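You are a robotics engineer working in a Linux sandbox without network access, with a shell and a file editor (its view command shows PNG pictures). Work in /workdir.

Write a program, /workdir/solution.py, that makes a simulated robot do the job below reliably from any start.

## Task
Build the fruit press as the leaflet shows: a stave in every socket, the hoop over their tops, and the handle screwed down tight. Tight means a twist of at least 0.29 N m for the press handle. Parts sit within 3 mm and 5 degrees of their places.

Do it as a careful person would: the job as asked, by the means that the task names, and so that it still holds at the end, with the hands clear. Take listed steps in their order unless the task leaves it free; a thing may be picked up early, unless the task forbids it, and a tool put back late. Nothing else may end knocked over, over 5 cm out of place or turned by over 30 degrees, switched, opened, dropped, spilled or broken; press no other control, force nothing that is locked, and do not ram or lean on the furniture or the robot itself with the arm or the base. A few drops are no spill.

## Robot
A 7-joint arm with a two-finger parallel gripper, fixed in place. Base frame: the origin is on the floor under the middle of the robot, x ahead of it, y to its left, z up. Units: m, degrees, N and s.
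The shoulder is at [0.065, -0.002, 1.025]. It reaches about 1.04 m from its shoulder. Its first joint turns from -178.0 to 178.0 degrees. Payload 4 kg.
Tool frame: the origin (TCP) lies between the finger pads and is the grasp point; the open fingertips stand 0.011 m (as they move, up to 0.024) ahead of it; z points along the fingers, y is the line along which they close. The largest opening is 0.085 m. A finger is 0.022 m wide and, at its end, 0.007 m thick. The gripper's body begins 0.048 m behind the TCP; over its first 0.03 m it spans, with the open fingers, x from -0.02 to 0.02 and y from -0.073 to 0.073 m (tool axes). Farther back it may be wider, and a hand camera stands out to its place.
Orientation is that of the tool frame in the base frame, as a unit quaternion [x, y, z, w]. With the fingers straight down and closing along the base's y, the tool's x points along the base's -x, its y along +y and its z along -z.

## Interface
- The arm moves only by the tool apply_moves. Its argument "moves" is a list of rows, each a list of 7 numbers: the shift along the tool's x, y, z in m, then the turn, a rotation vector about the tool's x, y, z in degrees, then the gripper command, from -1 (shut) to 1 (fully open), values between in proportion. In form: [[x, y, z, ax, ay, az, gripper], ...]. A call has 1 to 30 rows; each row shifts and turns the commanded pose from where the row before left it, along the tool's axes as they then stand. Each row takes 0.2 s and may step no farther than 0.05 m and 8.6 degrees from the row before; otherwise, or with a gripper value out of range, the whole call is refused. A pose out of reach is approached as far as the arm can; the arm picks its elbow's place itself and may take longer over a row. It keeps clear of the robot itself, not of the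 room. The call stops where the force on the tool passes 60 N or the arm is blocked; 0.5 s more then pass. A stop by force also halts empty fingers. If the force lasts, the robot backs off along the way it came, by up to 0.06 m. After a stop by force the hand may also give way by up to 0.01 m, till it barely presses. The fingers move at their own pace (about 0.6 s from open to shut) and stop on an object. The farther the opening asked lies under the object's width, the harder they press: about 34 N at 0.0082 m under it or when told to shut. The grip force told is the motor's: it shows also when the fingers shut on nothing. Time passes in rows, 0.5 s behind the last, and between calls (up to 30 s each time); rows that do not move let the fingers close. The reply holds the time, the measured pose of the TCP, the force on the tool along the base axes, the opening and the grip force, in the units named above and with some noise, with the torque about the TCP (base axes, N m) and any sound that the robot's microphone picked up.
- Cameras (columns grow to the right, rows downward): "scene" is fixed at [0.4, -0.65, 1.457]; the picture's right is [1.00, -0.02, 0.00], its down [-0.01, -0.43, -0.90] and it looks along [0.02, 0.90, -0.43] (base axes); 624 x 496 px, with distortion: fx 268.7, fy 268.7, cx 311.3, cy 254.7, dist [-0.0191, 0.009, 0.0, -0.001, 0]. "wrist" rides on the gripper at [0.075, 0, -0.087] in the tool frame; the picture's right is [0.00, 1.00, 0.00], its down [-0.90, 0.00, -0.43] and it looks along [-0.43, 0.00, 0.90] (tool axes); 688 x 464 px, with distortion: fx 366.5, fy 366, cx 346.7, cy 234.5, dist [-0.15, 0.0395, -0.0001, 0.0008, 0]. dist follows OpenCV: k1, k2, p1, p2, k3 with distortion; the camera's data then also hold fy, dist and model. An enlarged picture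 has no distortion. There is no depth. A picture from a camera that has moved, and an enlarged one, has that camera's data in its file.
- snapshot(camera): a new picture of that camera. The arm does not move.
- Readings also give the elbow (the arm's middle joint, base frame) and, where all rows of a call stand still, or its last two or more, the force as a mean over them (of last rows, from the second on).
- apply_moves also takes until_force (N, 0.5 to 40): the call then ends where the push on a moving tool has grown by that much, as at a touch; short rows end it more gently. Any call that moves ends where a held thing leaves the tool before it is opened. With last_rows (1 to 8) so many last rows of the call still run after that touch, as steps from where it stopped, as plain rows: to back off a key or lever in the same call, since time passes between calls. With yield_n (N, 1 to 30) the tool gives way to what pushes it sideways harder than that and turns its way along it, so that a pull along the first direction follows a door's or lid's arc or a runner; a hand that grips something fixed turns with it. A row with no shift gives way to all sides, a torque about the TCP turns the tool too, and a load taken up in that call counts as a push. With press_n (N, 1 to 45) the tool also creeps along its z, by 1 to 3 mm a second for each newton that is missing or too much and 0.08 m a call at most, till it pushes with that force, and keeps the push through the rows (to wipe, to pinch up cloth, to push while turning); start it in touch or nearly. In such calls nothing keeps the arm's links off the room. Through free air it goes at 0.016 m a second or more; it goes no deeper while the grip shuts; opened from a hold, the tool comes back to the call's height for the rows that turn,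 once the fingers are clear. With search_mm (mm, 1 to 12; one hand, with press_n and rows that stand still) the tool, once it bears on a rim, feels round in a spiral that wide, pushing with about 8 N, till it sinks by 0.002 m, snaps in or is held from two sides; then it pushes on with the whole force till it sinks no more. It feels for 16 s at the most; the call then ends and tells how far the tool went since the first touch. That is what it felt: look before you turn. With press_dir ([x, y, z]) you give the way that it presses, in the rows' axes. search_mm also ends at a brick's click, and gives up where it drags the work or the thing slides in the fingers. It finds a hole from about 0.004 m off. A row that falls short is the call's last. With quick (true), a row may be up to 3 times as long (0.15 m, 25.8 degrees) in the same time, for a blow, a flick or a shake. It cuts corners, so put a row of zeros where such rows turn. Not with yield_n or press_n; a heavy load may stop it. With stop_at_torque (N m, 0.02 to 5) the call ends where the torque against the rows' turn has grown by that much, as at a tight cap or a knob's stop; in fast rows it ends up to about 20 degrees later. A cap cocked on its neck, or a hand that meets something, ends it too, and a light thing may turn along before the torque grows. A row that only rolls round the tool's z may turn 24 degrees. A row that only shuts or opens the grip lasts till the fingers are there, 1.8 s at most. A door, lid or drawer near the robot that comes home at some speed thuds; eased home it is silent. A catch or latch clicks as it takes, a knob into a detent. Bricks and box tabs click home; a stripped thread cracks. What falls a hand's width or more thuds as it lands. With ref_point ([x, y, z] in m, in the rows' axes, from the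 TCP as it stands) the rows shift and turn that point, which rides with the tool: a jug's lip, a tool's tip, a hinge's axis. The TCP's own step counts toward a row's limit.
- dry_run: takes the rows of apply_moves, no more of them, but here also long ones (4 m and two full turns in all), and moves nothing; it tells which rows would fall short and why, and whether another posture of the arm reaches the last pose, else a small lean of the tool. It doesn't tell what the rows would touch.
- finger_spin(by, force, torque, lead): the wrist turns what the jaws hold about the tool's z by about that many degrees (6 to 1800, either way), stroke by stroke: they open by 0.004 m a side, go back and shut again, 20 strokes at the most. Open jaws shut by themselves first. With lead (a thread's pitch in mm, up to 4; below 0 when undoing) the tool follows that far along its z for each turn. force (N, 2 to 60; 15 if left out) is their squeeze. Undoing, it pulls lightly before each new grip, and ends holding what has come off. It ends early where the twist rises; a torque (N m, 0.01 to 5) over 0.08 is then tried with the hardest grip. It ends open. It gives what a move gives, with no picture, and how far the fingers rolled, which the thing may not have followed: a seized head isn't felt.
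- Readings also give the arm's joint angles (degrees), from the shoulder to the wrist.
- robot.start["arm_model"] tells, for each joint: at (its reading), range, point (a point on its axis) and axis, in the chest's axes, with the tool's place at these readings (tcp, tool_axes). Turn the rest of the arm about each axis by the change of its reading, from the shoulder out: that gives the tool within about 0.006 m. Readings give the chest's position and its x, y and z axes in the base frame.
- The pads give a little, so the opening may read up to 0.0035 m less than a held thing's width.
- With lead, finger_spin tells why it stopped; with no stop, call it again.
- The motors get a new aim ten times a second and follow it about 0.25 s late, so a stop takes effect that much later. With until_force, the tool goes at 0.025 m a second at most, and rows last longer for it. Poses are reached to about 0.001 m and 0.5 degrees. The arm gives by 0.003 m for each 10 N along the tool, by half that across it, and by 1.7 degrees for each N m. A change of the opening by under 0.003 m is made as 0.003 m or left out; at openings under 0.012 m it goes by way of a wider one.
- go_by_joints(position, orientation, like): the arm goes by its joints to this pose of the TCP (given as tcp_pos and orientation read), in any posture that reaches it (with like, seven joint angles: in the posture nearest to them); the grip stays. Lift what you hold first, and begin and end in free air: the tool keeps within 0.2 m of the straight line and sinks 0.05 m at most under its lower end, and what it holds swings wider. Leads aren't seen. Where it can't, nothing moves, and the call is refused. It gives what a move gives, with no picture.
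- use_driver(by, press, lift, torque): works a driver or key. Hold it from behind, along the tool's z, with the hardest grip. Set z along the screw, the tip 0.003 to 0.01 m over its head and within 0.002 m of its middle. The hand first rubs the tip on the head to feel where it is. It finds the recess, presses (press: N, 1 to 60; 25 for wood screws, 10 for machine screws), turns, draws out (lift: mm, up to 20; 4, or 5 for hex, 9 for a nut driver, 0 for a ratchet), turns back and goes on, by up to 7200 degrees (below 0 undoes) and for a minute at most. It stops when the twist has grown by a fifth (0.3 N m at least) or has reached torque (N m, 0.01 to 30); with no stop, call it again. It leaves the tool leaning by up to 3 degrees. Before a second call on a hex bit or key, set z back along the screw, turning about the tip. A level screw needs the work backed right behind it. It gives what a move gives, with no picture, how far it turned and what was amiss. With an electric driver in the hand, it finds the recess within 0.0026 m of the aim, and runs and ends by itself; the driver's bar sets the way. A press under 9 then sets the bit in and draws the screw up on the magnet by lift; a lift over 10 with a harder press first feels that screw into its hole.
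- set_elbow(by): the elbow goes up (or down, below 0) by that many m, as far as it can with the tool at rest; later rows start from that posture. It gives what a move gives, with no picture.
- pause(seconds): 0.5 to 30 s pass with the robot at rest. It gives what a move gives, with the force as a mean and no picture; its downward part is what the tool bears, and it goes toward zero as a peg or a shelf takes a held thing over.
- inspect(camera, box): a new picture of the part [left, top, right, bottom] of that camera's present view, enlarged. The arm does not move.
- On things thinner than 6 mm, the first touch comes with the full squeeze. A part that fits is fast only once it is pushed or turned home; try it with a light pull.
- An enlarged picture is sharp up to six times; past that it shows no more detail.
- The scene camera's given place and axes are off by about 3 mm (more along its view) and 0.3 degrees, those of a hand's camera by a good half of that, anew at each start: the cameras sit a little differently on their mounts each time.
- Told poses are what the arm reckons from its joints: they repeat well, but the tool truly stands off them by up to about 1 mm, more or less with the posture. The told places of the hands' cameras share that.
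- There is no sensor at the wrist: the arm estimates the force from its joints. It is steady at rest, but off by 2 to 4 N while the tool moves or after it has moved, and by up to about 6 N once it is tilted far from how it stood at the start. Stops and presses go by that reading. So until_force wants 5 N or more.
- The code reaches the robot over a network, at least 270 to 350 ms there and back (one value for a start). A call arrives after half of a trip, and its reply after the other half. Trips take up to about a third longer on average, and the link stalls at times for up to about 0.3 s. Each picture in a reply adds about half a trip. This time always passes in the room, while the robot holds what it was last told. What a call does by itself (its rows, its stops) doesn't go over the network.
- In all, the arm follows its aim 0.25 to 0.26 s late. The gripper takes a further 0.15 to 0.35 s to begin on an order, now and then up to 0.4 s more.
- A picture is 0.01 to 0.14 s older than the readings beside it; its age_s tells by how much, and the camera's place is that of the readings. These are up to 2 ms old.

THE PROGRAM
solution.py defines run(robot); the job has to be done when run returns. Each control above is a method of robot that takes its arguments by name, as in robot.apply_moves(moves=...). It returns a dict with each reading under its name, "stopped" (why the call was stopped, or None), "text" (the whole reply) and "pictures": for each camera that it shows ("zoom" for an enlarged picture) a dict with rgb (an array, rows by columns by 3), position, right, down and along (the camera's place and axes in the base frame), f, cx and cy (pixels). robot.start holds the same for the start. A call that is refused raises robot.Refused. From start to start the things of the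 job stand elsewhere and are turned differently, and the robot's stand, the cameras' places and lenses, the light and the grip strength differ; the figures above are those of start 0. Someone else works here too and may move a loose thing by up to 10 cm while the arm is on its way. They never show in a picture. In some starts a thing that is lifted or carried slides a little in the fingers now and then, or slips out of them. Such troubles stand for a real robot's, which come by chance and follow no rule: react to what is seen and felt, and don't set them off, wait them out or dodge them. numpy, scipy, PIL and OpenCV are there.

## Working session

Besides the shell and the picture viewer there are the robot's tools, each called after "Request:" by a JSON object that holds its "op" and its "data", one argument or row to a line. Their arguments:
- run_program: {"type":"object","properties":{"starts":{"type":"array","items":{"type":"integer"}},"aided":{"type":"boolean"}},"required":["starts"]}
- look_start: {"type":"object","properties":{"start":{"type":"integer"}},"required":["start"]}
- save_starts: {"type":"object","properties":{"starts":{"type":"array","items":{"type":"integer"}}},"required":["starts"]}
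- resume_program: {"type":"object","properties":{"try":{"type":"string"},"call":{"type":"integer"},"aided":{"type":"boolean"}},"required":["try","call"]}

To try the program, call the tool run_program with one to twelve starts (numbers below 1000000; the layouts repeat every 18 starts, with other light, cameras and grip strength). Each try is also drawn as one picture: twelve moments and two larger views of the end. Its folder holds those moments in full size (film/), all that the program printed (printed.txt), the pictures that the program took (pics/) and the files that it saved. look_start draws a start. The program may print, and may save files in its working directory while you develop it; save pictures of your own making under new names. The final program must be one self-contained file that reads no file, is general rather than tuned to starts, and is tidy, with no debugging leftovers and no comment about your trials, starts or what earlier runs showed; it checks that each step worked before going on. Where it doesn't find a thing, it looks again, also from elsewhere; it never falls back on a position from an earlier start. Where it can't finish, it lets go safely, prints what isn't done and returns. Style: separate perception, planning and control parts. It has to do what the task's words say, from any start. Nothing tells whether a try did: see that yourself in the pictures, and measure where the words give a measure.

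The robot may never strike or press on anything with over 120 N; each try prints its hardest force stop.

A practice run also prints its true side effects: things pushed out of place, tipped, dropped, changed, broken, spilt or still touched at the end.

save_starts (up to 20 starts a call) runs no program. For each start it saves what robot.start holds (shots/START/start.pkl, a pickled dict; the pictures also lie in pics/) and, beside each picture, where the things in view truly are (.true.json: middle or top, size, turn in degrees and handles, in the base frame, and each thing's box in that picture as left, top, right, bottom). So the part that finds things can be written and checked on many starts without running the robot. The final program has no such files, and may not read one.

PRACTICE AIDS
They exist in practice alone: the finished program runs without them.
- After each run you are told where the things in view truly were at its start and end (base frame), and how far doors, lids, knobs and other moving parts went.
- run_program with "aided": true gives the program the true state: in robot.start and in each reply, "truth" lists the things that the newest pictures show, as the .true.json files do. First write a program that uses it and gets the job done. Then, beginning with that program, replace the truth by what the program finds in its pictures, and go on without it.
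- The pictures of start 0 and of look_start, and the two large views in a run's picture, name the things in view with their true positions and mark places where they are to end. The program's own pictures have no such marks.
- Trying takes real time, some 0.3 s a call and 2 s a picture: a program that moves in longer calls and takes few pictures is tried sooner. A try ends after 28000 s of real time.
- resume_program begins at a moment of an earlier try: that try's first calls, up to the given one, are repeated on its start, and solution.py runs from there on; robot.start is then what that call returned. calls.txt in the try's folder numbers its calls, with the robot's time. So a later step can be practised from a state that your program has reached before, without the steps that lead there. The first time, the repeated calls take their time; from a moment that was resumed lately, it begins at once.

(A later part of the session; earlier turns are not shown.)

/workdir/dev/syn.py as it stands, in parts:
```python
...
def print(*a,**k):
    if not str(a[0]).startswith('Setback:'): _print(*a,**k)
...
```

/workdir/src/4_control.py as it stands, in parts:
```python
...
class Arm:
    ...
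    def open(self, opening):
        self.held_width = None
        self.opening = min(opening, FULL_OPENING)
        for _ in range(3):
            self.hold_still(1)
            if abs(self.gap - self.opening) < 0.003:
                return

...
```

```bash
cd /workdir && cat src/4_control.py | grep -v '#DEV$'; sed -n '/^def fit_pan/,$p' src/2_perception.py | grep -v '#DEV$' | tail -c 19000
```

```text
# =====================================================================================
# Control
# =====================================================================================

class Setback(Exception):
    """A step did not work; it may be tried again, after a look at the place if one is given."""

    def __init__(self, what, place=None):
        super().__init__(what)
        self.place = place


class NoWay(Setback):
    """The hand cannot get to where it was to go."""


class Arm:
    """Moves the arm and the gripper. Keeps the newest readings, and the commanded pose as aim."""
    ROW_TIME, ROW_TURN, ROWS = 0.2, 8.0, 30

    def __init__(self, robot):
        self.robot = robot
        self.reading = robot.start
        self.aim = self.tool
        self.opening = FULL_OPENING
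        self.held_width = None

    @property
    def tool(self):
        return pose(self.reading["tcp_pos"], Rotation.from_quat(self.reading["orientation"]).as_matrix())

    @property
    def q(self):
        return np.array(self.reading["joint angles"], float)

    @property
    def gap(self):
        return float(np.clip(self.reading["finger_gap"], 0, FULL_OPENING))

    def _note(self, reply, path):
        """Keeps a reply's readings and how far along path the call got; tells whether it was cut short."""
        self.reading, stopped = reply, bool(reply.get("stopped"))
        self.aim = min(path, key=lambda at: difference(at, self.tool)) if stopped else path[-1]
        if difference(self.aim, self.tool) > 0.015 or "now the measured" in reply["text"]:
            self.aim = self.tool
        if self.held_width is not None and (self.gap < self.held_width - 0.007 or "left the tool" in reply["text"]):
            self.held_width = None
            raise Setback("a part slipped out of the fingers")
        return stopped

    def _run(self, targets, **options):
        """One row to each target. Rows are rounded as the robot takes them, so no error adds up."""
        grip = float(np.clip(2 * self.opening / FULL_OPENING - 1, -1, 1))
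        for first in range(0, len(targets), self.ROWS):
            rows, path = [], [self.aim]
            for target in targets[first:first + self.ROWS]:
                step = inverse(path[-1]) @ target
                shift, spin = step[:3, 3].round(4), turn_vector(step[:3, :3]).round(1)
                rows.append([*map(float, shift), *map(float, spin), grip])
                path += between(path[-1], path[-1] @ pose(shift, turn(spin)), 12)
            if self._note(self.robot.apply_moves(moves=rows, **options), path):
                return True
        return False

    def line(self, *goals, speed=0.12, **options):
        """Goes in straight lines through the goals; speed is one for all or one for each. True if stopped."""
        targets = []
        for start, goal, pace in zip((self.aim,) + goals, goals, np.broadcast_to(speed, len(goals))):
            step = inverse(start) @ goal
            count = max(np.linalg.norm(step[:3, 3]) / (pace * self.ROW_TIME),
                        np.linalg.norm(turn_vector(step[:3, :3])) / self.ROW_TURN, 1)
            targets += between(start, goal, int(np.ceil(count)))
        return self._run(targets, **options)

    def rise(self, by, speed=0.12, **options):
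        return self.line(shifted(self.aim, Z * by), speed=speed, **options)

    def hold_still(self, rows, **options):
        return self._run([self.aim] * rows, **options)

    def roll(self, angle, step, advance=0.0, axis=np.eye(4), **options):
        """Turns in steps about the z of a frame given in the tool's, advancing along it. True if stopped."""
        shares = np.linspace(0, 1, int(np.ceil(abs(angle) / step)) + 1)[1:]
        return self._run([self.aim @ axis @ pose(Z * advance * s, turn(Z * angle * s)) @ inverse(axis)
                          for s in shares], **options)

    def by_joints(self, tool, q):
        reply = self.robot.go_by_joints(
            position=tool[:3, 3].tolist(), orientation=Rotation.from_matrix(tool[:3, :3]).as_quat().tolist(),
            like=[float(v) for v in q])
        return self._note(reply, [tool])

    def feel_in(self, force):
        """Presses down on what the held part bears on, and feels round for the way in."""
        self._press([self.aim] * 2, force, search_mm=4)

    def wipe(self, stroke, force):
        """Presses down, and keeps pressing along a level stroke."""
        count = 1 + int(np.linalg.norm(stroke) / 0.006)
        self._press([self.aim] * 3 + between(self.aim, shifted(self.aim, stroke), count), force)

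    def _press(self, targets, force, **options):
        self._run(targets, press_n=force, press_dir=(-self.aim[2, :3]).round(3).tolist(), **options)
        self.aim = pose(self.tool[:3, 3], self.aim[:3, :3])

    def open(self, opening):
        self.held_width = None
        self.opening = min(opening, FULL_OPENING)
        for _ in range(3):
            self.hold_still(1)
            if abs(self.gap - self.opening) < 0.003:
                return

    def grip(self, width):
        """Shuts the fingers; tells whether they stopped on something of that width."""
        self.opening = 0.0
        self.hold_still(1)
        if self.gap > width + 0.002:
            self.hold_still(2)
        if not width - 0.005 < self.gap < width + 0.003:
            return False
        self.held_width = width
        return True


class Eyes:
    """Takes pictures and turns them into Views with the colour cast and the mounting error taken out."""

    def __init__(self, robot, arm):
        self.robot, self.arm = robot, arm
        self.white = white_balance(robot.start["pictures"]["wrist"])
        self.mount = np.zeros(6)
        self.tool_from_camera = []

    def _view(self, picture):
        camera = told_camera(picture)
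        self.tool_from_camera.append(inverse(camera) @ self.arm.tool)
        tool = camera @ rigid(np.median(self.tool_from_camera, axis=0))
        return View(picture, self.white, self.mount, tool, self.arm.gap)

    def wide(self):
        return self._view(self.robot.snapshot(camera="wrist")["pictures"]["wrist"])

    def enlarged(self, wide, points):
        """An enlarged picture of the place of the points in a wide picture from the same pose."""
        return self._view(self.robot.inspect(camera="wrist", box=wide.box_around(points))["pictures"]["zoom"])

    def scene(self):
        picture = self.robot.snapshot(camera="scene")["pictures"]["scene"]
        return View(picture, white_balance(picture))


.75 else None
    drawn = view.cover(thing.pieces())
    seen = (drawn > 0) & (hidden == 0)
    if seen.sum() < max(150, 0.5 * drawn.sum()) or view.sample(drawn, view.project(thing.middle[None]))[0] < 1:
        return None
    return view.colour_mask(thing.kind.colour)[seen].mean()


def shown_gone(view, thing, hidden):
    share = presence(view, thing, hidden)
    return share is not None and share < 0.4


# ------------------------------------------------------------------ parts that have fallen anyhow

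def behind_pan(view, pan, points):
    """Which of the points the pan hides from the camera."""
    hidden = False
    for level in (PAN_LEGS, RIM_TOP):
        share = (pan[2, 3] + level - points[..., 2]) / (view.place[2] - points[..., 2])
        crossing = points + share[..., None] * (view.place - points) - pan[:3, 3]
        hidden |= (share > 0) & (np.hypot(crossing[..., 0], crossing[..., 1]) < PAN_RADIUS)
    return hidden


def hidden_by_pan(view, pan, thing):
    """The pixels in which the pan hides a part, or cannot be told from it."""
    points = apply(thing.frame, skin(thing.kind))
    behind = apply(pan, PAN_PIECES[0]) if thing.kind.colour == "red" else points[behind_pan(view, pan, points)]
    return view.cover([behind] if len(behind) > 2 else [], grow=5)


def fit_freely(sights, pan, thing):
    """Fits a part in any pose to several pictures. Gives it, and the numbers of matching and of sought points."""
    sights = [(view, hidden | hidden_by_pan(view, pan, thing)) for view, hidden in sights]
    fit = fit_outline(sights, thing.kind, tumbled(thing.frame, thing.middle), (10,) * 6, 0.006)
    free = Thing(thing.kind, fit[0])
    if free.middle[2] < pan[2, 3] + 0.07:
        level = fit_outline(sights, thing.kind, slid(settled(free, pan[2, 3]), free.middle), (10,) * 3, 0.003)
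        if not askew(free, pan[2, 3]) or level[1].sum() > 0.92 * fit[1].sum():
            fit = level[0], np.maximum(level[1], fit[1]), np.maximum(level[2], fit[2])
    return Thing(thing.kind, fit[0], 0.3), *fit[1:]


def likely_poses(sights, pan, kind, near):
    """Poses in which a part would show its colour in all pictures that can see it, by a random climb."""
    maps = [cv2.GaussianBlur(np.where(hidden, 0, np.where(view.colour_mask(kind.colour), 1, -2)).astype(np.float32),
                             (0, 0), 1.0) for view, hidden in sights]

    def evidence(points):
        return np.array([view.sample(image, view.project(points)) * ~behind_pan(view, pan, points)
                         for (view, _), image in zip(sights, maps)])

    def merit(places, turns):
        points = places[:, None] + body @ turns.as_matrix().transpose(0, 2, 1)
        return np.where(points[..., 2] > pan[2, 3] - 0.001, evidence(points).sum(0), -2.0).mean(1)

    axis = np.arange(-0.25, 0.25, 0.007)
    grid = np.stack(np.meshgrid(near[0] + axis, near[1] + axis, pan[2, 3] + np.arange(0.005, 0.21, 0.007)), -1)
    votes = evidence(grid)
    seeds = grid[((votes > 0.5).sum(0) >= 2) & (votes.min(0) > -0.5)]
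    if len(seeds) < 4:
        return []
    chance, count = np.random.default_rng(0), 400
    body = 0.9 * (chance.choice(skin(kind), 50) - kind.middle)
    places, turns = chance.choice(seeds, count), Rotation.from_quat(chance.normal(size=(count, 4)))
    merits = merit(places, turns)
    for step, size in enumerate(np.geomspace(1, 0.08, 150)):
        if step % 30 == 29:
            best = np.argsort(-merits)[:len(merits) // 2]
            places, turns, merits = places[best], turns[best], merits[best]
        jumps = chance.normal(size=(len(merits), 6)) * (chance.random((len(merits), 6)) < 0.4) * size
        new = places + turns.apply(jumps[:, :3] * 0.025), turns * Rotation.from_rotvec(jumps[:, 3:] * 0.7)
        better = (tried := merit(*new)) > merits
        places, merits = np.where(better[:, None], new[0], places), np.maximum(tried, merits)
        turns = Rotation.from_quat(np.where(better[:, None], new[1].as_quat(), turns.as_quat()))
    best = np.argsort(-merits)[:5]
    return [pose(places[i], turns[i].as_matrix()) @ pose(-kind.middle) for i in best if merits[i] > 0.25]


def lie_of_handle(sights, pan, handle):
    """The loose handle on its foot, its back or its side, as the pictures show it; one that is propped up stays so."""
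    sights = [(view, hidden | hidden_by_pan(view, pan, handle)) for view, hidden in sights]
    heading = turn(Z * bearing(handle.frame[:3, 0]))
    frames = [resting(HANDLE, heading @ lie, handle.middle, pan[2, 3] + 0.0005) for lie in HANDLE_LIES] + [handle.frame]
    *flat, known = [fit_outline(sights, HANDLE, slid(frame, handle.middle), (10,) * 3, 0.006) for frame in frames]
    frame, close, _ = max(flat, key=lambda fit: fit[1].sum() / max(fit[2].sum(), 1))
    return Thing(HANDLE, frame, 0.1) if close.sum() > max(0.85 * known[1].sum(), 100) else handle


def find_stray(sights, pan, kind, near):
    """A part of a kind that lies, leans or stands anyhow near a point, outside the hidden pixels; or None."""
    rolls = {STAVE: np.outer(range(4), 45 * Z), HANDLE: np.outer(range(4), 90 * X)}.get(kind, [0 * Z])
    fits = [fit_freely(sights, pan, Thing(kind, frame @ turned_about(kind.middle, roll)))
            for frame in likely_poses(sights, pan, kind, near) for roll in rolls]
    if not fits:
        return None
    thing, close, sought = fit_freely(sights, pan, max(fits, key=lambda fit: 2 * fit[1].sum() - fit[2].sum())[0])
    return thing if close.sum() > 0.6 * sought.sum() and np.sum(close > 12) >= 2 else None


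# ------------------------------------------------------------------ the part in the hand, and in its place

def sharp_edges(view, kind, frame):
    """A part's outline and the visible edges within it, with their image normals."""
    eye = apply(inverse(frame), view.place)
    rays = circle(1.0, 0.0, 60)
    points, outward = np.zeros((0, 3)), np.zeros((0, 3))
    if 0 < kind.bore < 0.01 and eye[2] > kind.height:
        bevel = 0.002 if kind is BLOCK else 0.001
        top, bottom = rays * kind.bore + Z * (kind.height - bevel), rays * kind.bore + Z * bevel
        passing = bottom + (eye - bottom) * (top[0, 2] - bevel) / (eye[2] - bevel)
        through = np.linalg.norm(passing[:, :2], axis=1) < kind.bore - 0.001
        points, outward = np.vstack([top, bottom[through]]), np.vstack([rays, rays[through]])
    if kind is PLATE:
        points = np.vstack([points, rays * (PLATE_HUB_RADIUS - 0.0005) + Z * (kind.height - 0.0005)])
        outward = np.vstack([outward, rays])
    border, normals = outline(view, kind, frame)
    return np.vstack([border, points]), np.vstack([normals, level_normals(view, frame, points, outward)])


def fit_hold(view, held, enough=0.92):
    """The held part's pose in the tool frame, and the share of its edges that match.

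    It can only have slid over the pads, likeliest downward, or turned between them.
    That is looked into unless enough of its edges are where they were.
    """
    kind, hidden = held.kind, view.hidden()
    pads = Z * (fingertip(view.gap) - 0.01)
    down = unit(-view.tool[2, :3] * [1, 0, 1])
    spread = (2, 0.5, 2, 2, 3, 2) if kind is HOOP else (2, 0.5, 2, 0.5, 3, 0.5)
    sags = np.outer((0, 2, 4, 6, 8) if kind is HOOP else 0, unit(np.cross(held.middle * Y, down)))
    wood = (view.channel("wood") > 0.05).astype(np.uint8)

    def pose_of(x):
        return view.tool @ tumbled(held.frame, pads)(x)

    def telling(pixels, normals):
        return (1 - view.sample(hidden, pixels, outside=1.0)) * (0.15 + abs(normals[:, 1]))

    def refined(start):
        x = np.zeros(6)
        for reach in (3 if kind is STAVE else 2, 1):
            frame = pose_of(start + x)
            edges = find_edges(view, None, frame, *sharp_edges(view, kind, frame), reach, hidden)
            if len(edges.points) < 15:
                return start, 0.0
            x = solve(lambda v: edges.misfit(view, pose_of(start + v)), x, spread, (reach + 1) / 2)
        frame = pose_of(start + x)
        points, normals = sharp_edges(view, kind, frame)
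        close = abs(edges.misfit(view, frame)) < 1.2
        if kind is STAVE:
            close &= view.sample(wood, edges.pixels - 4 * edges.normals) > 0.5
        sought = telling(view.project(apply(frame, points)), normals).sum()
        return start + x, telling(edges.pixels, edges.normals)[close].sum() / sought

    def merit(fit):
        x, share = fit
        sunk = max(x[:3] @ down, 0)
        return share - 0.015 * np.sqrt(sunk) - 0.03 * np.sqrt(abs(x - np.r_[down * sunk, 0, 0, 0]).sum())

    def best_starts(slides, angles, count):
        starts = []
        for angle in angles:
            frame = pose_of(np.r_[0, 0, 0, 0, angle, 0])
            points, normals = sharp_edges(view, kind, frame)
            pixels = view.project(apply(frame, points) + (slides @ view.tool[:3, :3].T * MM)[:, None])
            weight, contrast = telling(pixels, normals), view.contrast(pixels, normals)
            if kind is STAVE:
                contrast *= view.sample(wood, pixels - 4 * normals)
            score = (weight * contrast / (contrast + 0.012)).sum(1) / (weight.sum(1) + 3)
            starts.append((score.max(), np.r_[slides[score.argmax()], 0, angle, 0]))
        return [x for _, x in sorted(starts, key=lambda start: -start[0])[:count]]

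    fits = [refined(np.zeros(6))]
    if fits[0][1] < enough:
        fits += [refined(np.r_[down * sunk, sag]) for sunk in range(2, 16, 2) for sag in sags]
    if max(fits, key=merit)[1] < min(enough, 0.8):
        sight = unit(pads - CAMERA_PLACE)
        slides = np.array([np.cross(Y, sight) * across + sight * deep
                           for across in np.arange(-12, 12.1, 0.5) for deep in np.arange(-9, 12.1, 1.5)])
        fits += map(refined, best_starts(slides, np.arange(-20, 20.1, 0.5 if kind is STAVE else 2.0), 6))
    x, share = max(fits, key=merit)
    return inverse(view.tool) @ pose_of(x), share


def seat_share(views, thing, spindle, others):
    """The share of a part's edges that pictures show in its place, give or take the play of its seat."""
    close = sought = 0
    pose_of = tumbled(thing.frame, thing.frame[:3, 3])
    for view in views:
        far = np.linalg.norm(thing.middle - view.place)
        nearer = [piece for piece in others if np.linalg.norm(piece.mean(0) - view.place) < far]
        hidden = view.hidden([spindle] + nearer)
        x = np.zeros(6)
        for reach in narrowing(0.003 * view.scale(thing.middle), 1.5):
            edges = find_edges(view, None, pose_of(x), *sharp_edges(view, thing.kind, pose_of(x)), reach, hidden)
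            x = solve(lambda v: edges.misfit(view, pose_of(v)), x, (0.5, 0.5, 0.5, 1, 1, 1), (reach + 1) / 2)
        close += np.sum(abs(edges.misfit(view, pose_of(np.clip(x, -3, 3)))) < 1.2)
        sought += edges.sought
    return close / max(sought, 30)


def handle_turn(view, handle):
    """By how many degrees the handle on the spindle is turned from where it is thought to be; or None."""
    hidden, red = view.hidden(), view.colour_mask("red").astype(np.uint8)
    radii = np.arange(0.02, 0.056, 0.004)
    bar = np.array([[s * r, y, 0.02] for y in (0, -0.016, 0.016) for s in (-1, 1) for r in radii])

    def merit(angle):
        pixels = view.project(apply(handle.frame @ pose(rotation=turn(Z * angle)), bar)).reshape(3, -1, 2)
        on, *beside = view.sample(red, pixels)
        return np.sum(on - np.mean(beside, 0)) - abs(angle) / 90

    frame = handle.frame @ pose(rotation=turn(Z * max(range(-90, 90, 3), key=merit)))
    seen, share = sighting(view, HANDLE, frame, hidden, 0.006)
    if share < 0.45 or apart(seen.frame, handle.frame) > 0.006:
        return None
    return wrap(bearing(seen.frame[:3, 0]) - bearing(handle.frame[:3, 0]), 180)


# ------------------------------------------------------------------ what is known

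def same_part(a, b):
    """Whether two sightings are of one kind and take up the same room."""
    if a.kind is not b.kind:
        return False
    core = np.outer(np.linspace(0.05, 0.95, 10), Z * STAVE_LENGTH) if a.kind is STAVE else [a.kind.middle]
    return part_solids(b.kind, b.frame)[0].distance(apply(a.frame, core)).min() < 0.002


class World:
    """The pan, the leaflet and the loose parts; in the pan's frame, the parts built in and the one that is due."""

    def __init__(self):
        self.pan = self.leaflet = self.area = self.due = None
        self.loose, self.built = [], []

    @property
    def table(self):
        return self.pan[2, 3]

    def placed(self, part):
        return Thing(part.kind, self.pan @ part.frame)

    def press_parts(self):
        return [self.placed(part) for part in self.built]

    def press_pieces(self, pan=None):
        """The convex pieces of pan, spindle and built-in parts, with the pan where it is or at another pose."""
        return [apply(self.pan if pan is None else pan, piece) for piece in (*PAN_PIECES, *all_pieces(self.built))]

    def leaflet_pieces(self):
        half = LEAFLET_WIDTH / 2 + 0.02
        sheet = [(u * LEAFLET_DEPTH, s * half, u * LEAFLET_HEIGHT) for u in (0, 1) for s in (-1, 1)]
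        return [] if self.leaflet is None else [apply(self.leaflet, sheet)]

    def explained(self, view, but=None):
        """The pixels taken by the hand and by all that is known, but for the pan itself and for one loose part."""
        others = [t for t in self.loose if but is None or not same_part(t, but)]
        return view.hidden(self.press_pieces()[1:] + self.leaflet_pieces() + all_pieces(others))

    def left(self, kind):
        return kind.count - sum(t.kind is kind for t in self.built)

    def of_kind(self, kind):
        """The loose parts of a kind: the surest sightings, and no more of them than are left."""
        return sorted((t for t in self.loose if t.kind is kind), key=lambda t: t.doubt)[:self.left(kind)]

    def missing(self):
        return [kind for kind in KINDS if len(self.of_kind(kind)) < self.left(kind)]

    def askew(self, thing):
        return askew(thing, self.table)

    def add(self, thing):
        self.forget(thing)
        self.loose.append(thing.right_way_up())

    def forget(self, thing):
        self.loose = [t for t in self.loose if not same_part(t, thing)]

    def on_table(self, point):
        """How far a point lies inside the part of the table where things were seen."""
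        return cv2.pointPolygonTest(self.area, (float(point[0]), float(point[1])), True)

    def note_area(self):
        self.loose = [t for kind in KINDS for t in self.of_kind(kind)]
        points = all_pieces(self.loose) + self.press_pieces()
        self.area = cv2.convexHull(np.vstack(points)[:, :2].astype(np.float32))

    def plausible(self, point, beyond=0.2):
        """Whether a part could lie at a point, at most that far beyond the known part of the table."""
        if np.linalg.norm(point - self.pan[:3, 3]) > 0.75 or (self.area is not None and self.on_table(point) < -beyond):
            return False
        if self.leaflet is None:
            return True
        x, y, _ = apply(inverse(self.leaflet), point)
        return x < 0 or (abs(y) > LEAFLET_WIDTH / 2 and x < 0.3)

    def take_in(self, view, hidden, things):
        """Adds what one picture shows, and forgets what it shows to be gone."""
        kept = []
        for old in sorted(self.loose, key=lambda t: np.linalg.norm(t.middle - view.place)):
            if not (shown_gone(view, old, hidden) and shown_gone(view, old, hidden | view.cover(all_pieces(kept)))):
                kept.append(old)
        for new in things:
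            if self.left(new.kind) and self.plausible(new.middle, 0.2 if new.doubt < 1.0 else 0.0):
                twins = [old for old in kept if same_part(old, new)]
                better = [old for old in twins if old.doubt < 0.7 * new.doubt or self.askew(old)]
                kept = [old for old in kept if old not in twins] + (better or [new])
        self.loose = kept
        self.loose = [t for t in kept if t.doubt < 1.0 or t in self.of_kind(t.kind)]

    def reconcile(self, views, near):
        """Checks the loose parts against pictures of a place from several sides, and seeks the missing ones there."""
        for old in sorted(self.loose, key=lambda t: -t.doubt):
            if old in self.loose and old.kind is not HOOP and np.linalg.norm(old.middle - near) < 0.3:
                thing, close, sought = fit_freely([(v, self.explained(v, old)) for v in views], self.pan, old)
                if np.sum(sought > 15) >= 2:
                    self.loose.remove(old)
                    if close.sum() > 0.6 * sought.sum():
                        self.add(thing)
        for kind in KINDS:
            for _ in range(0 if kind is HOOP else self.left(kind) - len(self.of_kind(kind))):
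                sights = [(v, self.explained(v) | v.cover(self.press_pieces()[:kind is HANDLE], 5)) for v in views]
                thing = find_stray(sights, self.pan, kind, near)
                if thing is None or not self.plausible(thing.middle):
                    break
                self.add(thing)
        if self.due is not None:
            self._adopt(views)

    def _adopt(self, views):
        """Counts the part that is due as built in, if it turns out to be in its place."""
        seat = self.placed(self.due)
        there = [t for t in self.loose if t.kind is seat.kind and np.linalg.norm(t.middle - seat.middle) < 0.004
                 and (t.kind is not STAVE or lean(t.frame) < 5)]
        enough = 0.72 if seat.kind is HOOP else 0.6
        if there or (seat.kind in self.missing() and self.share_seen(views, self.due) > enough):
            self.forget(seat)
            self.build_in()

    def share_seen(self, views, part):
        """The share of its edges that pictures show of a part in its place in the press."""
        others = all_pieces(self.placed(other) for other in self.built if other is not part)
        return seat_share(views, self.placed(part), apply(self.pan, PAN_PIECES[1]), others)

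    def build_in(self):
        self.built.append(self.due)
        self.due = None

    def unexplained(self, views):
        """The places on the table where pictures show wood or paint that no known part accounts for, largest first."""
        patches = []
        for view in views:
            hidden = cv2.dilate(self.explained(view) | view.cover(self.press_pieces()), np.ones((7, 7), np.uint8))
            for _, border in blobs((view.colour_mask("wood") | view.colour_mask("red")) & (hidden == 0), 60):
                middle, length, width, _ = footprint(view, border, self.table + 0.012)
                if length < 0.3 and width > 0.008 and self.plausible(middle, 0.12):
                    patches.append((length * width, middle))
        places = []
        for _, middle in sorted(patches, key=lambda patch: -patch[0]):
            if all(np.linalg.norm(middle - other) > 0.1 for other in places):
                places.append(middle)
        return places
```

```bash
cd /workdir; sed -n '480,502p' runs/045_start90/calls.txt | cut -c1-260; ls runs/045_start90/pics | grep png | awk -F_ '$1>=478 && $1<=512'; cat dev/mont.py; cat dev/lib.py; cat dev/hooks.py; cat dev/x1.py
```

```text
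480 1022.1 s apply_moves
481 1023.9 s apply_moves
482 1025.1 s apply_moves
483 1025.5 s snapshot
484 1027.8 s apply_moves
485 1029.4 s go_by_joints
486 1032.1 s go_by_joints
487 1032.4 s snapshot
488 1035.7 s apply_moves
489 1037.6 s apply_moves
490 1039.7 s apply_moves
491 1040.0 s snapshot
492 1045.9 s go_by_joints
493 1050.5 s go_by_joints
494 1050.9 s snapshot
495 1059.7 s apply_moves
496 1077.1 s apply_moves
497 1078.2 s apply_moves
498 1080.4 s apply_moves
499 1081.9 s apply_moves
500 1084.0 s apply_moves
501 1084.3 s snapshot
502 1086.5 s go_by_joints
479_wrist.png
483_wrist.png
487_wrist.png
490_wrist.png
497_wrist.png
502_wrist.png
506_wrist.png
511_wrist.png
import sys,cv2,numpy as np
out=sys.argv[1]; cols=int(sys.argv[2]); H=int(sys.argv[3])
ims=[]
for f in sys.argv[4:]:
    im=cv2.imread(f); s=H/im.shape[0]; im=cv2.resize(im,(int(im.shape[1]*s),H),interpolation=cv2.INTER_AREA if s<1 else cv2.INTER_CUBIC)
    cv2.putText(im,'/'.join(f.split('/')[-2:])[-34:-4],(3,14),0,0.45,(0,255,255),1); ims.append(im)
rows=[np.hstack(ims[i:i+cols]) for i in range(0,len(ims),cols)]
W=max(r.shape[1] for r in rows)
cv2.imwrite('/workdir/pics/'+out+'.png',np.vstack([np.pad(r,((0,0),(0,W-r.shape[1]),(0,0))) for r in rows]))
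import glob,pickle,json,sys,time
for _f in sorted(glob.glob('/workdir/src/[0-9]_*.py')): exec(compile(open(_f).read(),_f,'exec'))
np.set_printoptions(precision=2,suppress=True,linewidth=170)
def ld(f):
    d=pickle.load(open(f,'rb'))
    if 'png' in d: d['rgb']=cv2.imdecode(d['png'],1)
    return d
def draw(view,things=(),hidden=None,pan=None,im=None):
    im=view.picture['rgb'][...,::-1].copy() if im is None else im
    if hidden is not None: cv2.drawContours(im,cv2.findContours(hidden.astype(np.uint8),cv2.RETR_LIST,cv2.CHAIN_APPROX_NONE)[0],-1,(255,0,0),1)
    pts=[apply(t.frame,outline(view,t.kind,t.frame)[0]) for t in things]
    if pan is not None: pts.append(apply(pan,pan_edges()[0]))
    for P in pts:
        for u in view.project(P): cv2.circle(im,tuple(int(v) for v in np.round(u)),0,(0,255,0),-1)
    for t in things: cv2.putText(im,t.kind.name[:2],tuple(int(v) for v in view.project(t.middle)),0,0.4,(255,255,0),1)
    return im
def sheet(ims,cols,name='m',s=1.0):
    H=max(i.shape[0] for i in ims); W=max(i.shape[1] for i in ims)
    ims=[np.pad(i,((0,H-i.shape[0]),(0,W-i.shape[1]),(0,0))) for i in ims]
    ims+= [0*ims[0]]*(-len(ims)%cols)
    im=np.vstack([np.hstack(ims[i:i+cols]) for i in range(0,len(ims),cols)])
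    cv2.imwrite(f'/workdir/pics/{name}.png',cv2.resize(im,None,fx=s,fy=s,interpolation=cv2.INTER_AREA))
def truth(s):
    th={}
    for c in ['scene','wrist']:
        for t in json.load(open(f'/workdir/shots/{s}/pics/000_{c}.true.json'))['things']: th[(t['name'],tuple(t['centre']))]=t
    return list(th.values())
K={k.name:k for k in KINDS}
def vw(f):
    d=ld(f); s=d['state']
    return View(d,s['white'],s['mount'],told_camera(d)@s['carry'] if 'carry' in s else s['tool'],s['gap']),s
def dhold(a,b,gap):
    pads=Z*(fingertip(gap)-0.01); d=a@inverse(b); return np.r_[(apply(d,pads)-pads)*1000,turn_vector(d[:3,:3])]
def world_of(s,layout):
    T=lambda L:[Thing(K[n],f,d) for n,f,d in L]
    w=World(); w.pan=s['pan']; w.due=(T(s.get('due',[]))+[None])[0]; w.leaflet,w.area,w.loose,w.built=s['leaflet'],s['area'],T(s['loose']),T(s['built'])
    kin=Kinematics(ld(f'/workdir/shots/{layout}/start.pkl'))
    return w,Planner(kin,w)
def plot(w,hands=(),extra=(),size=500):
    c=w.pan[:2,3]; k=size/1.3; im=np.full((size,size,3),255,np.uint8)
    px=lambda P:np.round(np.stack([size/2-(P[...,1]-c[1])*k,size*0.4-(P[...,0]-c[0])*k],-1)).astype(np.int32)
    def poly(P,col,fill=False):
        h=cv2.convexHull(px(P)); cv2.fillPoly(im,[h],col) if fill else cv2.polylines(im,[h],True,col,1)
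    if w.area is not None: poly(w.area[:,0],(200,200,200))
    for P in w.press_pieces(): poly(P,(0,0,200))
    for t in w.loose:
        for P in t.pieces(): poly(P,(40,110,160),True)
    if w.leaflet is not None: poly(apply(w.leaflet,corners((0,-.21,0),(.17,.21,0))),(0,160,0))
    for tool,gap in hands:
        for sd in hand_solids(gap): poly(apply(tool,sd.vertices()),(80,80,80))
    for t in extra:
        for P in t.pieces(): poly(P,(255,0,0),True)
    cv2.circle(im,tuple(int(v) for v in px(np.array([0.06,0]))),12,(0,0,0),1)
    return im
def last(run,s,first=False):
    fs=sorted(glob.glob(f'/workdir/runs/{run}_start{s}/state_setback*.pkl'),key=lambda f:int(f.split('setback')[1][:-4]))
    st=ld(fs[0 if first else -1]); w,pl=world_of(st,s%18); held=[Thing(K[n],f) for n,f,_ in st['held']]
    return st,w,pl,(held+[None])[0]
def log(*a): print(*a)
def P(f): return f"{(f[:3,3]*1000).round(1)} yaw {bearing(f[:3,0]):.1f} lean {lean(f):.1f}"
def crop(v,th,mark=True,r=0.075,size=330):
    c=v.project(th.middle).astype(int); h=int(r*v.scale(th.middle))
    x0,y0=max(c[0]-h,0),max(c[1]-h,0); z=size/(2*h)
    im=cv2.resize(v.picture['rgb'][y0:c[1]+h,x0:c[0]+h,::-1],None,fx=z,fy=z,interpolation=cv2.INTER_CUBIC)
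    if mark:
      for u in v.project(apply(th.frame,sharp_edges(v,th.kind,th.frame)[0])): cv2.circle(im,tuple(int(a) for a in ((u-[x0,y0]+.5)*z)),1,(0,255,0),-1)
    return im
import pickle, time, os
np.set_printoptions(precision=2, suppress=True, linewidth=200)
_S = dict(n=0, t=0.0, t0=time.time(), f=None)
def log(*a):
    if _S['f'] is None: _S['f'] = open('log.txt', 'a')
    print(f"[{_S['n']} {_S['t']:.0f}s]", *a, file=_S['f'], flush=True)
def P(f):
    return f"{(f[:3,3]*1000).round(1)} yaw {bearing(f[:3,0]):.1f} lean {lean(f):.1f}"
def show(name, view, things=(), hidden=None, pan=None):
    im = view.picture['rgb'][..., ::-1].copy()
    if hidden is not None: cv2.drawContours(im, cv2.findContours(hidden.astype(np.uint8), cv2.RETR_LIST, cv2.CHAIN_APPROX_NONE)[0], -1, (255, 0, 0), 1)
    pts = [(apply(t.frame, outline(view, t.kind, t.frame)[0]), (0, 255, 0)) for t in things]
    if pan is not None: pts.append((apply(pan, pan_edges()[0]), (255, 255, 0)))
    for Q, c in pts:
        for u in view.project(Q): cv2.circle(im, tuple(int(v) for v in np.round(u)), 0, c, -1)
    os.makedirs('d', exist_ok=True)
    cv2.imwrite(f"{_S['n']:04d}_{name}.jpg", im, [1, 92])
def _state(job):
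    w = job.world
    if w.pan is None: return None
    T = lambda L: [(t.kind.name, t.frame, t.doubt) for t in L]
    return dict(pan=w.pan, leaflet=w.leaflet, area=w.area, loose=T(w.loose), built=T(w.built), held=T([job.held] if job.held else []), due=T([w.due] if w.due else []),
                carry=rigid(np.median(job.eyes.tool_from_camera, 0)) if job.eyes.tool_from_camera else np.eye(4), aim=job.arm.aim, mount=job.eyes.mount, white=job.eyes.white, opening=job.arm.opening, held_width=job.arm.held_width, tool=job.arm.tool, gap=job.arm.gap, q=job.arm.q,
                reading={k: v for k, v in job.arm.reading.items() if k != 'pictures'})
def _restore(job, s):
    K = {k.name: k for k in KINDS}; T = lambda L: [Thing(K[n], f, d) for n, f, d in L]
    w = job.world = World(); w.pan = s['pan']; w.leaflet, w.area, w.loose, w.built = s['leaflet'], s['area'], T(s['loose']), T(s['built'])
    w.due = (T(s.get('due', [])) + [None])[0]; job.planner = Planner(job.kin, w); job.held = (T(s['held']) + [None])[0]
    job.eyes.mount, job.eyes.white, job.arm.opening, job.arm.held_width = s['mount'], s['white'], s['opening'], s['held_width']
    job.arm.reading = s['reading']; job.arm.aim = s.get('aim', s['tool']); job.eyes.tool_from_camera = [s['carry']] * 9 if 'carry' in s else []
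def mark(job, name):
    log('MARK', name); pickle.dump(_state(job), open(f'state_{name}.pkl', 'wb'))
class Spy:
    def __init__(s, robot): s._r = robot; s.start = robot.start; s.Refused = robot.Refused; s.job = None; s.f = open('trace.txt', 'w'); s.truth = None
    def __getattr__(s, name):
        def call(**kw):
            r = getattr(s._r, name)(**kw); _S['n'] += 1; _S['t'] = r.get('time_s', _S['t'])
            k = {a: (b if a != 'moves' else (len(b), (np.sum(b, 0)[:6] * [1e3, 1e3, 1e3, 1, 1, 1]).round(1).tolist(), round(b[-1][6], 2))) for a, b in kw.items() if a not in ('position', 'orientation', 'like')}
            print(_S['n'], _S['t'], name, k, '->', *[r.get(x) for x in ('tcp_pos', 'force', 'moment', 'finger_gap', 'grasp_force', 'joint angles') if x in r], file=s.f, flush=True)
            known = ('time_s', 'tcp_pos', 'orientation', 'force', 'mean force', 'moment', 'finger_gap', 'grasp_force', 'joint angles', 'elbow', 'joints allow', 'chest', 'pictures')
            extra = [l for l in r['text'].split('\n') if not l.startswith(known)]
            if extra and name not in ('snapshot', 'inspect'): log('   !', name, ' | '.join(extra).replace("the force on the tool changed by as much as was asked; the commanded pose now lies on the row's line, as far along as the tool got", 'touch')[:300])
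            if r.get('pictures'): s.truth = r.get('truth')
            for pic in r.get('pictures', {}).values():
                d = {a: b for a, b in pic.items() if a != 'rgb'}; d['png'] = cv2.imencode('.png', pic['rgb'])[1]; d['state'] = _state(s.job); d['truth'] = r.get('truth')
                pickle.dump(d, open(f"{_S['n']:04d}.pkl", 'wb'))
            return r
        return call
def begin(robot, state=None, layout=None):
    spy = Spy(robot)
    if state: spy.start = pickle.load(open(f'/workdir/shots/{layout}/start.pkl', 'rb'))
    job = spy.job = Job(spy)
    if state: _restore(job, pickle.load(open(state, 'rb')))
    return job
def side(job, name, pts):
    v = View(job.robot.start['pictures']['scene'])
    show(name, View(job.robot.inspect(camera='scene', box=v.box_around(pts))['pictures']['zoom']))
def SPOIL(): return np.zeros(3)
FURTHER=0
def run(robot):
    job=begin(robot); log('wall',time.strftime('%H:%M:%S'))
    try: job.build()
    except Exception as e:
        import traceback; log('GAVE UP',traceback.format_exc()); job.withdraw(); print('GAVE UP',repr(e),job.undone())
    log('END wall',time.strftime('%H:%M:%S'),'cpu',time.process_time())
    print('built',len(job.world.built))
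```

```bash
cd /workdir && python3 - <<'EOF'
import glob,os
calls=[l.split() for l in open('runs/045_start90/calls.txt')]
snaps=[c[0] for c in calls if c[3] in('snapshot','inspect')]
fs=sorted([f for f in glob.glob('runs/045_start90/pics/*.png') if not os.path.basename(f).startswith('000')],key=lambda f:int(os.path.basename(f).split('_')[0]))
print(len(snaps),len(fs))
for a,b in zip(snaps,fs):
    if 480<int(a)<525: print(a,b)
EOF
for r in runs/0{28,31,38,45}_start*; do python3 - $r <<'EOF'
import sys
calls=[l.split() for l in open(sys.argv[1]+'/calls.txt')]
out=[(b[0],round(float(b[1])-float(a[1]),1)) for a,b in zip(calls,calls[1:]) if b[3]=='apply_moves' and float(b[1])-float(a[1])>12]
print(sys.argv[1],len(calls),out)
EOF
done; grep -h "search_mm" runs/0{31,38}_start*/trace.txt | cut -c1-250; grep -il "search_mm" runs/*/trace.txt
```

```text
419 419
483 runs/045_start90/pics/543_wrist.png
487 runs/045_start90/pics/547_wrist.png
491 runs/045_start90/pics/551_wrist.png
494 runs/045_start90/pics/555_wrist.png
501 runs/045_start90/pics/562_wrist.png
505 runs/045_start90/pics/566_wrist.png
507 runs/045_start90/pics/568_wrist.png
509 runs/045_start90/pics/570_wrist.png
511 runs/045_start90/pics/573_wrist.png
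513 runs/045_start90/pics/575_wrist.png
515 runs/045_start90/pics/577_wrist.png
517 runs/045_start90/pics/579_wrist.png
519 runs/045_start90/pics/581_wrist.png
521 runs/045_start90/pics/583_wrist.png
523 runs/045_start90/pics/585_wrist.png
runs/028_start54 667 []
runs/028_start55 751 [('102', 18.2)]
runs/028_start56 606 []
runs/028_start57 657 [('63', 12.9)]
runs/028_start58 787 []
runs/028_start59 605 []
runs/028_start63 683 [('617', 12.5)]
runs/028_start65 615 []
runs/028_start66 632 [('83', 12.8)]
runs/028_start67 582 []
runs/028_start69 618 []
runs/028_start70 612 []
runs/031_start72 714 []
runs/031_start73 619 [('51', 12.8)]
runs/031_start78 646 []
runs/031_start79 613 []
runs/031_start80 741 []
runs/031_start81 674 []
runs/031_start82 579 []
runs/031_start83 657 [('588', 17.9)]
runs/031_start84 655 []
runs/031_start85 615 []
runs/031_start86 644 []
runs/031_start89 813 [('89', 20.6)]
runs/038_start1016 615 []
runs/038_start1019 670 []
runs/038_start1023 654 []
runs/038_start1038 599 []
runs/038_start1047 614 []
runs/038_start1058 671 []
runs/038_start1062 642 []
runs/038_start1069 668 [('85', 12.8)]
runs/038_start1071 787 []
runs/038_start1101 1107 []
runs/038_start1114 623 []
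runs/038_start1119 587 []
runs/045_start100 666 []
runs/045_start101 648 [('50', 12.8)]
runs/045_start90 1087 [('496', 17.4)]
runs/045_start91 654 []
runs/045_start92 642 []
runs/045_start93 617 [('548', 17.8)]
runs/045_start94 586 [('517', 18.0)]
runs/045_start95 702 [('106', 21.6)]
runs/045_start96 615 []
runs/045_start97 786 []
runs/045_start98 595 []
runs/045_start99 608 []
645 1344.2 apply_moves {'moves': (2, [0.0, 0.0, 0.0, 0.0, 0.0, 0.0], -1.0), 'press_n': 9, 'press_dir': [0.012, -0.0, 1.0], 'search_mm': 4} -> [0.573, 0.3242, 0.9665] [0.5, -0.8, 0.3] [0.08, -0.06, -0.16] 0.0305 41.6 [32.6, 44.7, -0.2, 54.0, 1.0, 81.3
51 113.4 apply_moves {'moves': (2, [0.0, 0.0, 0.0, 0.0, 0.0, 0.0], -1.0), 'press_n': 9, 'press_dir': [-0.829, -0.001, 0.559], 'search_mm': 4} -> [0.5282, 0.3267, 0.8385] [-0.4, -0.7, -1.2] [0.24, 0.04, 0.01] 0.0381 26.2 [32.7, 44.4, 5.6, 131.4, 17.2,
100 224.5 apply_moves {'moves': (2, [0.0, 0.0, 0.0, 0.0, 0.0, 0.0], -1.0), 'press_n': 9, 'press_dir': [-0.242, -0.002, 0.97], 'search_mm': 4} -> [0.5335, 0.3331, 0.9191] [-0.3, -1.0, 1.3] [0.18, -0.07, 0.03] 0.0493 26.1 [41.7, 37.2, -0.1, 79.5, 15.4,
530 1080.6 apply_moves {'moves': (2, [0.0, 0.0, 0.0, 0.0, 0.0, 0.0], -1.0), 'press_n': 9, 'press_dir': [0.012, 0.0, 1.0], 'search_mm': 4} -> [0.5342, 0.3306, 0.9437] [0.4, 0.0, -1.5] [0.11, -0.11, -0.11] 0.0304 26.0 [34.4, 40.2, 0.3, 67.1, -1.2, 71.6
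548 1122.0 apply_moves {'moves': (2, [0.0, 0.0, 0.0, 0.0, 0.0, 0.0], -1.0), 'press_n': 9, 'press_dir': [0.007, 0.0, 1.0], 'search_mm': 4} -> [0.5341, 0.3326, 0.9653] [1.8, -1.9, -3.3] [0.2, 0.01, -0.17] 0.0304 25.6 [34.9, 40.6, -0.8, 62.3, 1.0, 77.3,
95 202.8 apply_moves {'moves': (2, [0.0, 0.0, 0.0, 0.0, 0.0, 0.0], -1.0), 'press_n': 9, 'press_dir': [-0.828, 0.0, 0.561], 'search_mm': 4} -> [0.6299, 0.1291, 0.9022] [0.4, -1.5, -1.5] [0.19, -0.18, 0.06] 0.0481 29.5 [-6.4, 36.9, 0.5, 118.7, 67.3, -4
577 1222.7 apply_moves {'moves': (2, [0.0, 0.0, 0.0, 0.0, 0.0, 0.0], -1.0), 'press_n': 9, 'press_dir': [0.01, 0.002, 1.0], 'search_mm': 4} -> [0.636, 0.1354, 0.966] [4.0, 0.0, -1.8] [-0.03, 0.37, -0.35] 0.0305 30.3 [12.8, 42.3, -2.0, 58.8, 2.6, 78.8,
134 292.5 apply_moves {'moves': (2, [0.0, 0.0, 0.0, 0.0, 0.0, 0.0], -1.0), 'press_n': 9, 'press_dir': [-0.593, -0.0, 0.805], 'search_mm': 4} -> [0.6309, 0.1647, 0.8835] [-0.8, -2.0, 0.5] [0.5, -0.02, -0.01] 0.0488 25.1 [32.1, 58.9, 0.6, 51.4, 31.4, 8
510 1097.2 apply_moves {'moves': (2, [0.0, 0.0, 0.0, 0.0, 0.0, 0.0], -1.0), 'press_n': 9, 'press_dir': [-0.009, 0.002, 1.0], 'search_mm': 4} -> [0.5829, 0.0351, 0.9659] [-0.3, 1.7, -2.9] [0.01, 0.0, 0.17] 0.0304 30.0 [2.5, 32.3, -1.5, 77.4, 0.2, 69.7
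588 1295.9 apply_moves {'moves': (2, [0.0, 0.0, 0.0, 0.0, 0.0, 0.0], -1.0), 'press_n': 9, 'press_dir': [0.007, -0.0, 1.0], 'search_mm': 4} -> [0.4128, 0.4761, 0.9654] [4.6, -3.8, 4.5] [-0.17, -0.02, 0.02] 0.0304 44.2 [53.1, 42.5, -1.6, 58.6, 2.1, 78.
586 1276.8 apply_moves {'moves': (2, [0.0, 0.0, 0.0, 0.0, 0.0, 0.0], -1.0), 'press_n': 9, 'press_dir': [0.003, 0.0, 1.0], 'search_mm': 4} -> [0.4919, 0.4283, 0.9645] [-0.2, 1.3, -1.4] [-0.04, -0.22, -0.03] 0.0305 26.7 [44.6, 45.1, -0.6, 53.8, 0.8, 81
531 1169.0 apply_moves {'moves': (2, [0.0, 0.0, 0.0, 0.0, 0.0, 0.0], -1.0), 'press_n': 9, 'press_dir': [0.005, 0.0, 1.0], 'search_mm': 4} -> [0.6525, -0.0002, 0.9442] [0.0, 0.9, 0.8] [0.17, 0.15, -0.02] 0.0303 29.7 [-0.5, 43.0, -1.1, 61.6, 1.1, 75.1,
582 1211.9 apply_moves {'moves': (2, [0.0, 0.0, 0.0, 0.0, 0.0, 0.0], -1.0), 'press_n': 9, 'press_dir': [0.002, 0.0, 1.0], 'search_mm': 4} -> [0.3287, -0.5031, 0.9645] [-1.4, 1.0, -2.4] [-0.14, -0.18, 0.04] 0.0304 41.6 [-61.9, 39.4, 0.2, 64.6, 0.0, 76
89 214.9 apply_moves {'moves': (2, [0.0, 0.0, 0.0, 0.0, 0.0, 0.0], -1.0), 'press_n': 9, 'press_dir': [-0.834, 0.0, 0.551], 'search_mm': 4} -> [0.6248, -0.0369, 0.8149] [15.4, -3.5, 5.1] [-0.19, 0.15, 0.08] 0.0381 25.2 [20.6, 71.8, 4.9, 51.4, 41.2, 93
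737 1623.1 apply_moves {'moves': (2, [0.0, 0.0, 0.0, 0.0, 0.0, 0.0], -1.0), 'press_n': 9, 'press_dir': [0.007, -0.002, 1.0], 'search_mm': 4} -> [0.6246, -0.0458, 0.9661] [1.5, 0.4, 1.2] [-0.21, 0.4, -0.1] 0.0304 28.7 [-5.0, 38.8, -1.3, 65.5, 1.7, 76.
49 98.4 apply_moves {'moves': (2, [0.0, 0.0, 0.0, 0.0, 0.0, 0.0], -1.0), 'press_n': 9, 'press_dir': [-0.824, -0.005, 0.567], 'search_mm': 4} -> [0.4259, 0.4131, 0.9064] [0.7, 0.1, -3.0] [0.2, -0.02, 0.12] 0.04 22.5 [22.7, 54.6, -1.3, 71.3, -48.3, 84.
67 144.4 apply_moves {'moves': (2, [0.0, 0.0, 0.0, 0.0, 0.0, 0.0], -1.0), 'press_n': 9, 'press_dir': [-0.826, -0.006, 0.564], 'search_mm': 4} -> [0.4234, 0.415, 0.9024] [1.5, 0.8, 0.3] [-0.29, 0.01, 0.38] 0.048 22.6 [22.6, 54.9, -1.2, 72.6, -49.7, 84
576 1246.8 apply_moves {'moves': (2, [0.0, 0.0, 0.0, 0.0, 0.0, 0.0], -1.0), 'press_n': 9, 'press_dir': [-0.0, -0.0, 1.0], 'search_mm': 4} -> [0.4155, 0.4221, 0.9664] [-0.2, 0.6, -2.5] [-0.1, -0.12, -0.03] 0.0304 22.5 [50.2, 36.5, 0.6, 69.7, -0.1, 73.
522 1140.6 apply_moves {'moves': (2, [0.0, 0.0, 0.0, 0.0, 0.0, 0.0], -1.0), 'press_n': 9, 'press_dir': [0.005, -0.0, 1.0], 'search_mm': 4} -> [0.5166, 0.4495, 0.9662] [-2.2, 2.3, 0.0] [0.02, 0.01, 0.13] 0.0304 39.4 [44.2, 50.9, -0.5, 41.8, 0.3, 87.3,
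545 1159.8 apply_moves {'moves': (2, [0.0, 0.0, 0.0, 0.0, 0.0, 0.0], -1.0), 'press_n': 9, 'press_dir': [0.007, 0.0, 1.0], 'search_mm': 4} -> [0.6427, 0.0091, 0.9658] [1.1, -0.7, 0.0] [0.11, 0.1, -0.07] 0.0304 36.3 [0.7, 41.0, -0.4, 61.3, 0.5, 77.8, 8
49 100.9 apply_moves {'moves': (2, [0.0, 0.0, 0.0, 0.0, 0.0, 0.0], -1.0), 'press_n': 9, 'press_dir': [-0.767, -0.004, 0.642], 'search_mm': 4} -> [0.337, -0.4943, 0.905] [-0.6, 0.1, -3.3] [-0.19, -0.04, -0.16] 0.0391 23.2 [-34.9, 42.7, 2.1, 94.4, 61.3
70 156.3 apply_moves {'moves': (2, [0.0, 0.0, 0.0, 0.0, 0.0, 0.0], -1.0), 'press_n': 9, 'press_dir': [-0.831, 0.002, 0.556], 'search_mm': 4} -> [0.3369, -0.499, 0.8442] [1.4, -0.3, 2.8] [0.05, -0.11, -0.26] 0.0487 23.4 [-34.2, 64.9, 6.1, 62.3, 44.6, 
89 201.2 apply_moves {'moves': (2, [0.0, 0.0, 0.0, 0.0, 0.0, 0.0], -1.0), 'press_n': 9, 'press_dir': [-0.595, 0.0, 0.804], 'search_mm': 4} -> [0.3343, -0.498, 0.8831] [1.9, -0.9, 1.0] [0.18, 0.23, -0.22] 0.0499 23.8 [-38.9, 45.5, 6.2, 81.4, 37.4, 61.
577 1191.0 apply_moves {'moves': (2, [0.0, 0.0, 0.0, 0.0, 0.0, 0.0], -1.0), 'press_n': 9, 'press_dir': [0.033, 0.002, 0.999], 'search_mm': 4} -> [0.3299, -0.503, 0.9431] [0.9, 0.4, 3.5] [-0.15, -0.08, -0.03] 0.0319 23.7 [-61.1, 39.9, 3.4, 67.7, -4.1,
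595 1235.3 apply_moves {'moves': (2, [0.0, 0.0, 0.0, 0.0, 0.0, 0.0], -1.0), 'press_n': 9, 'press_dir': [-0.0, -0.0, 1.0], 'search_mm': 4} -> [0.3265, -0.504, 0.9727] [1.0, 0.2, 1.5] [-0.22, -0.12, -0.08] 0.0304 23.8 [-63.3, 37.8, -0.4, 66.1, -1.3, 74
67 140.2 apply_moves {'moves': (2, [0.0, 0.0, 0.0, 0.0, 0.0, 0.0], -1.0), 'press_n': 9, 'press_dir': [-0.827, 0.001, 0.563], 'search_mm': 4} -> [0.6466, -0.059, 0.9044] [1.5, 3.5, -2.5] [-0.24, -0.01, 0.16] 0.0397 31.8 [-32.1, 56.2, -3.3, 69.1, -51.1
85 193.1 apply_moves {'moves': (2, [0.0, 0.0, 0.0, 0.0, 0.0, 0.0], -1.0), 'press_n': 9, 'press_dir': [-0.83, -0.0, 0.558], 'search_mm': 4} -> [0.645, -0.0581, 0.8757] [-1.9, 5.4, 0.7] [-0.21, -0.01, -0.04] 0.0481 31.0 [-34.1, 52.0, -4.2, 86.8, -62.0,
592 1290.2 apply_moves {'moves': (2, [0.0, 0.0, 0.0, 0.0, 0.0, 0.0], -1.0), 'press_n': 9, 'press_dir': [0.014, -0.0, 1.0], 'search_mm': 4} -> [0.6491, -0.049, 0.9659] [0.5, 0.2, -1.8] [-0.08, 0.04, 0.05] 0.0304 31.7 [-4.4, 42.2, -0.5, 59.0, 1.6, 78.8
718 1663.6 apply_moves {'moves': (2, [0.0, 0.0, 0.0, 0.0, 0.0, 0.0], -1.0), 'press_n': 9, 'press_dir': [0.03, 0.0, 1.0], 'search_mm': 4} -> [0.4985, 0.3314, 0.9648] [0.8, 1.4, -0.5] [-0.17, 0.02, 0.08] 0.0304 23.4 [37.6, 36.3, -0.3, 70.2, 1.8, 73.7, 
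runs/020_start2/trace.txt
runs/020_start3/trace.txt
runs/020_start8/trace.txt
runs/020_start9/trace.txt
runs/021_start0/trace.txt
runs/021_start13/trace.txt
runs/021_start14/trace.txt
runs/021_start16/trace.txt
runs/021_start6/trace.txt
runs/021_start8/trace.txt
runs/021_start9/trace.txt
runs/022_start2/trace.txt
runs/023_start1/trace.txt
runs/023_start10/trace.txt
runs/023_start11/trace.txt
runs/023_start13/trace.txt
runs/023_start17/trace.txt
runs/023_start2/trace.txt
runs/023_start3/trace.txt
runs/023_start5/trace.txt
runs/023_start7/trace.txt
runs/026_start36/trace.txt
runs/026_start37/trace.txt
runs/026_start40/trace.txt
runs/026_start43/trace.txt
runs/026_start44/trace.txt
runs/026_start45/trace.txt
runs/026_start46/trace.txt
runs/026_start50/trace.txt
runs/026_start53/trace.txt
runs/027_start18/trace.txt
runs/027_start19/trace.txt
runs/027_start20/trace.txt
runs/027_start24/trace.txt
runs/027_start26/trace.txt
runs/031_start72/trace.txt
runs/031_start73/trace.txt
runs/031_start78/trace.txt
runs/031_start80/trace.txt
runs/031_start82/trace.txt
runs/031_start83/trace.txt
runs/031_start84/trace.txt
runs/031_start85/trace.txt
runs/031_start86/trace.txt
runs/031_start89/trace.txt
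runs/038_start1023/trace.txt
runs/038_start1038/trace.txt
runs/038_start1047/trace.txt
runs/038_start1058/trace.txt
runs/038_start1069/trace.txt
runs/038_start1071/trace.txt
```

```bash
cd /workdir/runs && python3 ../dev/mont.py m 3 400 045_start90/pics/{547,551,555,562,566,568}_wrist.png
```

```text
(no output)
```

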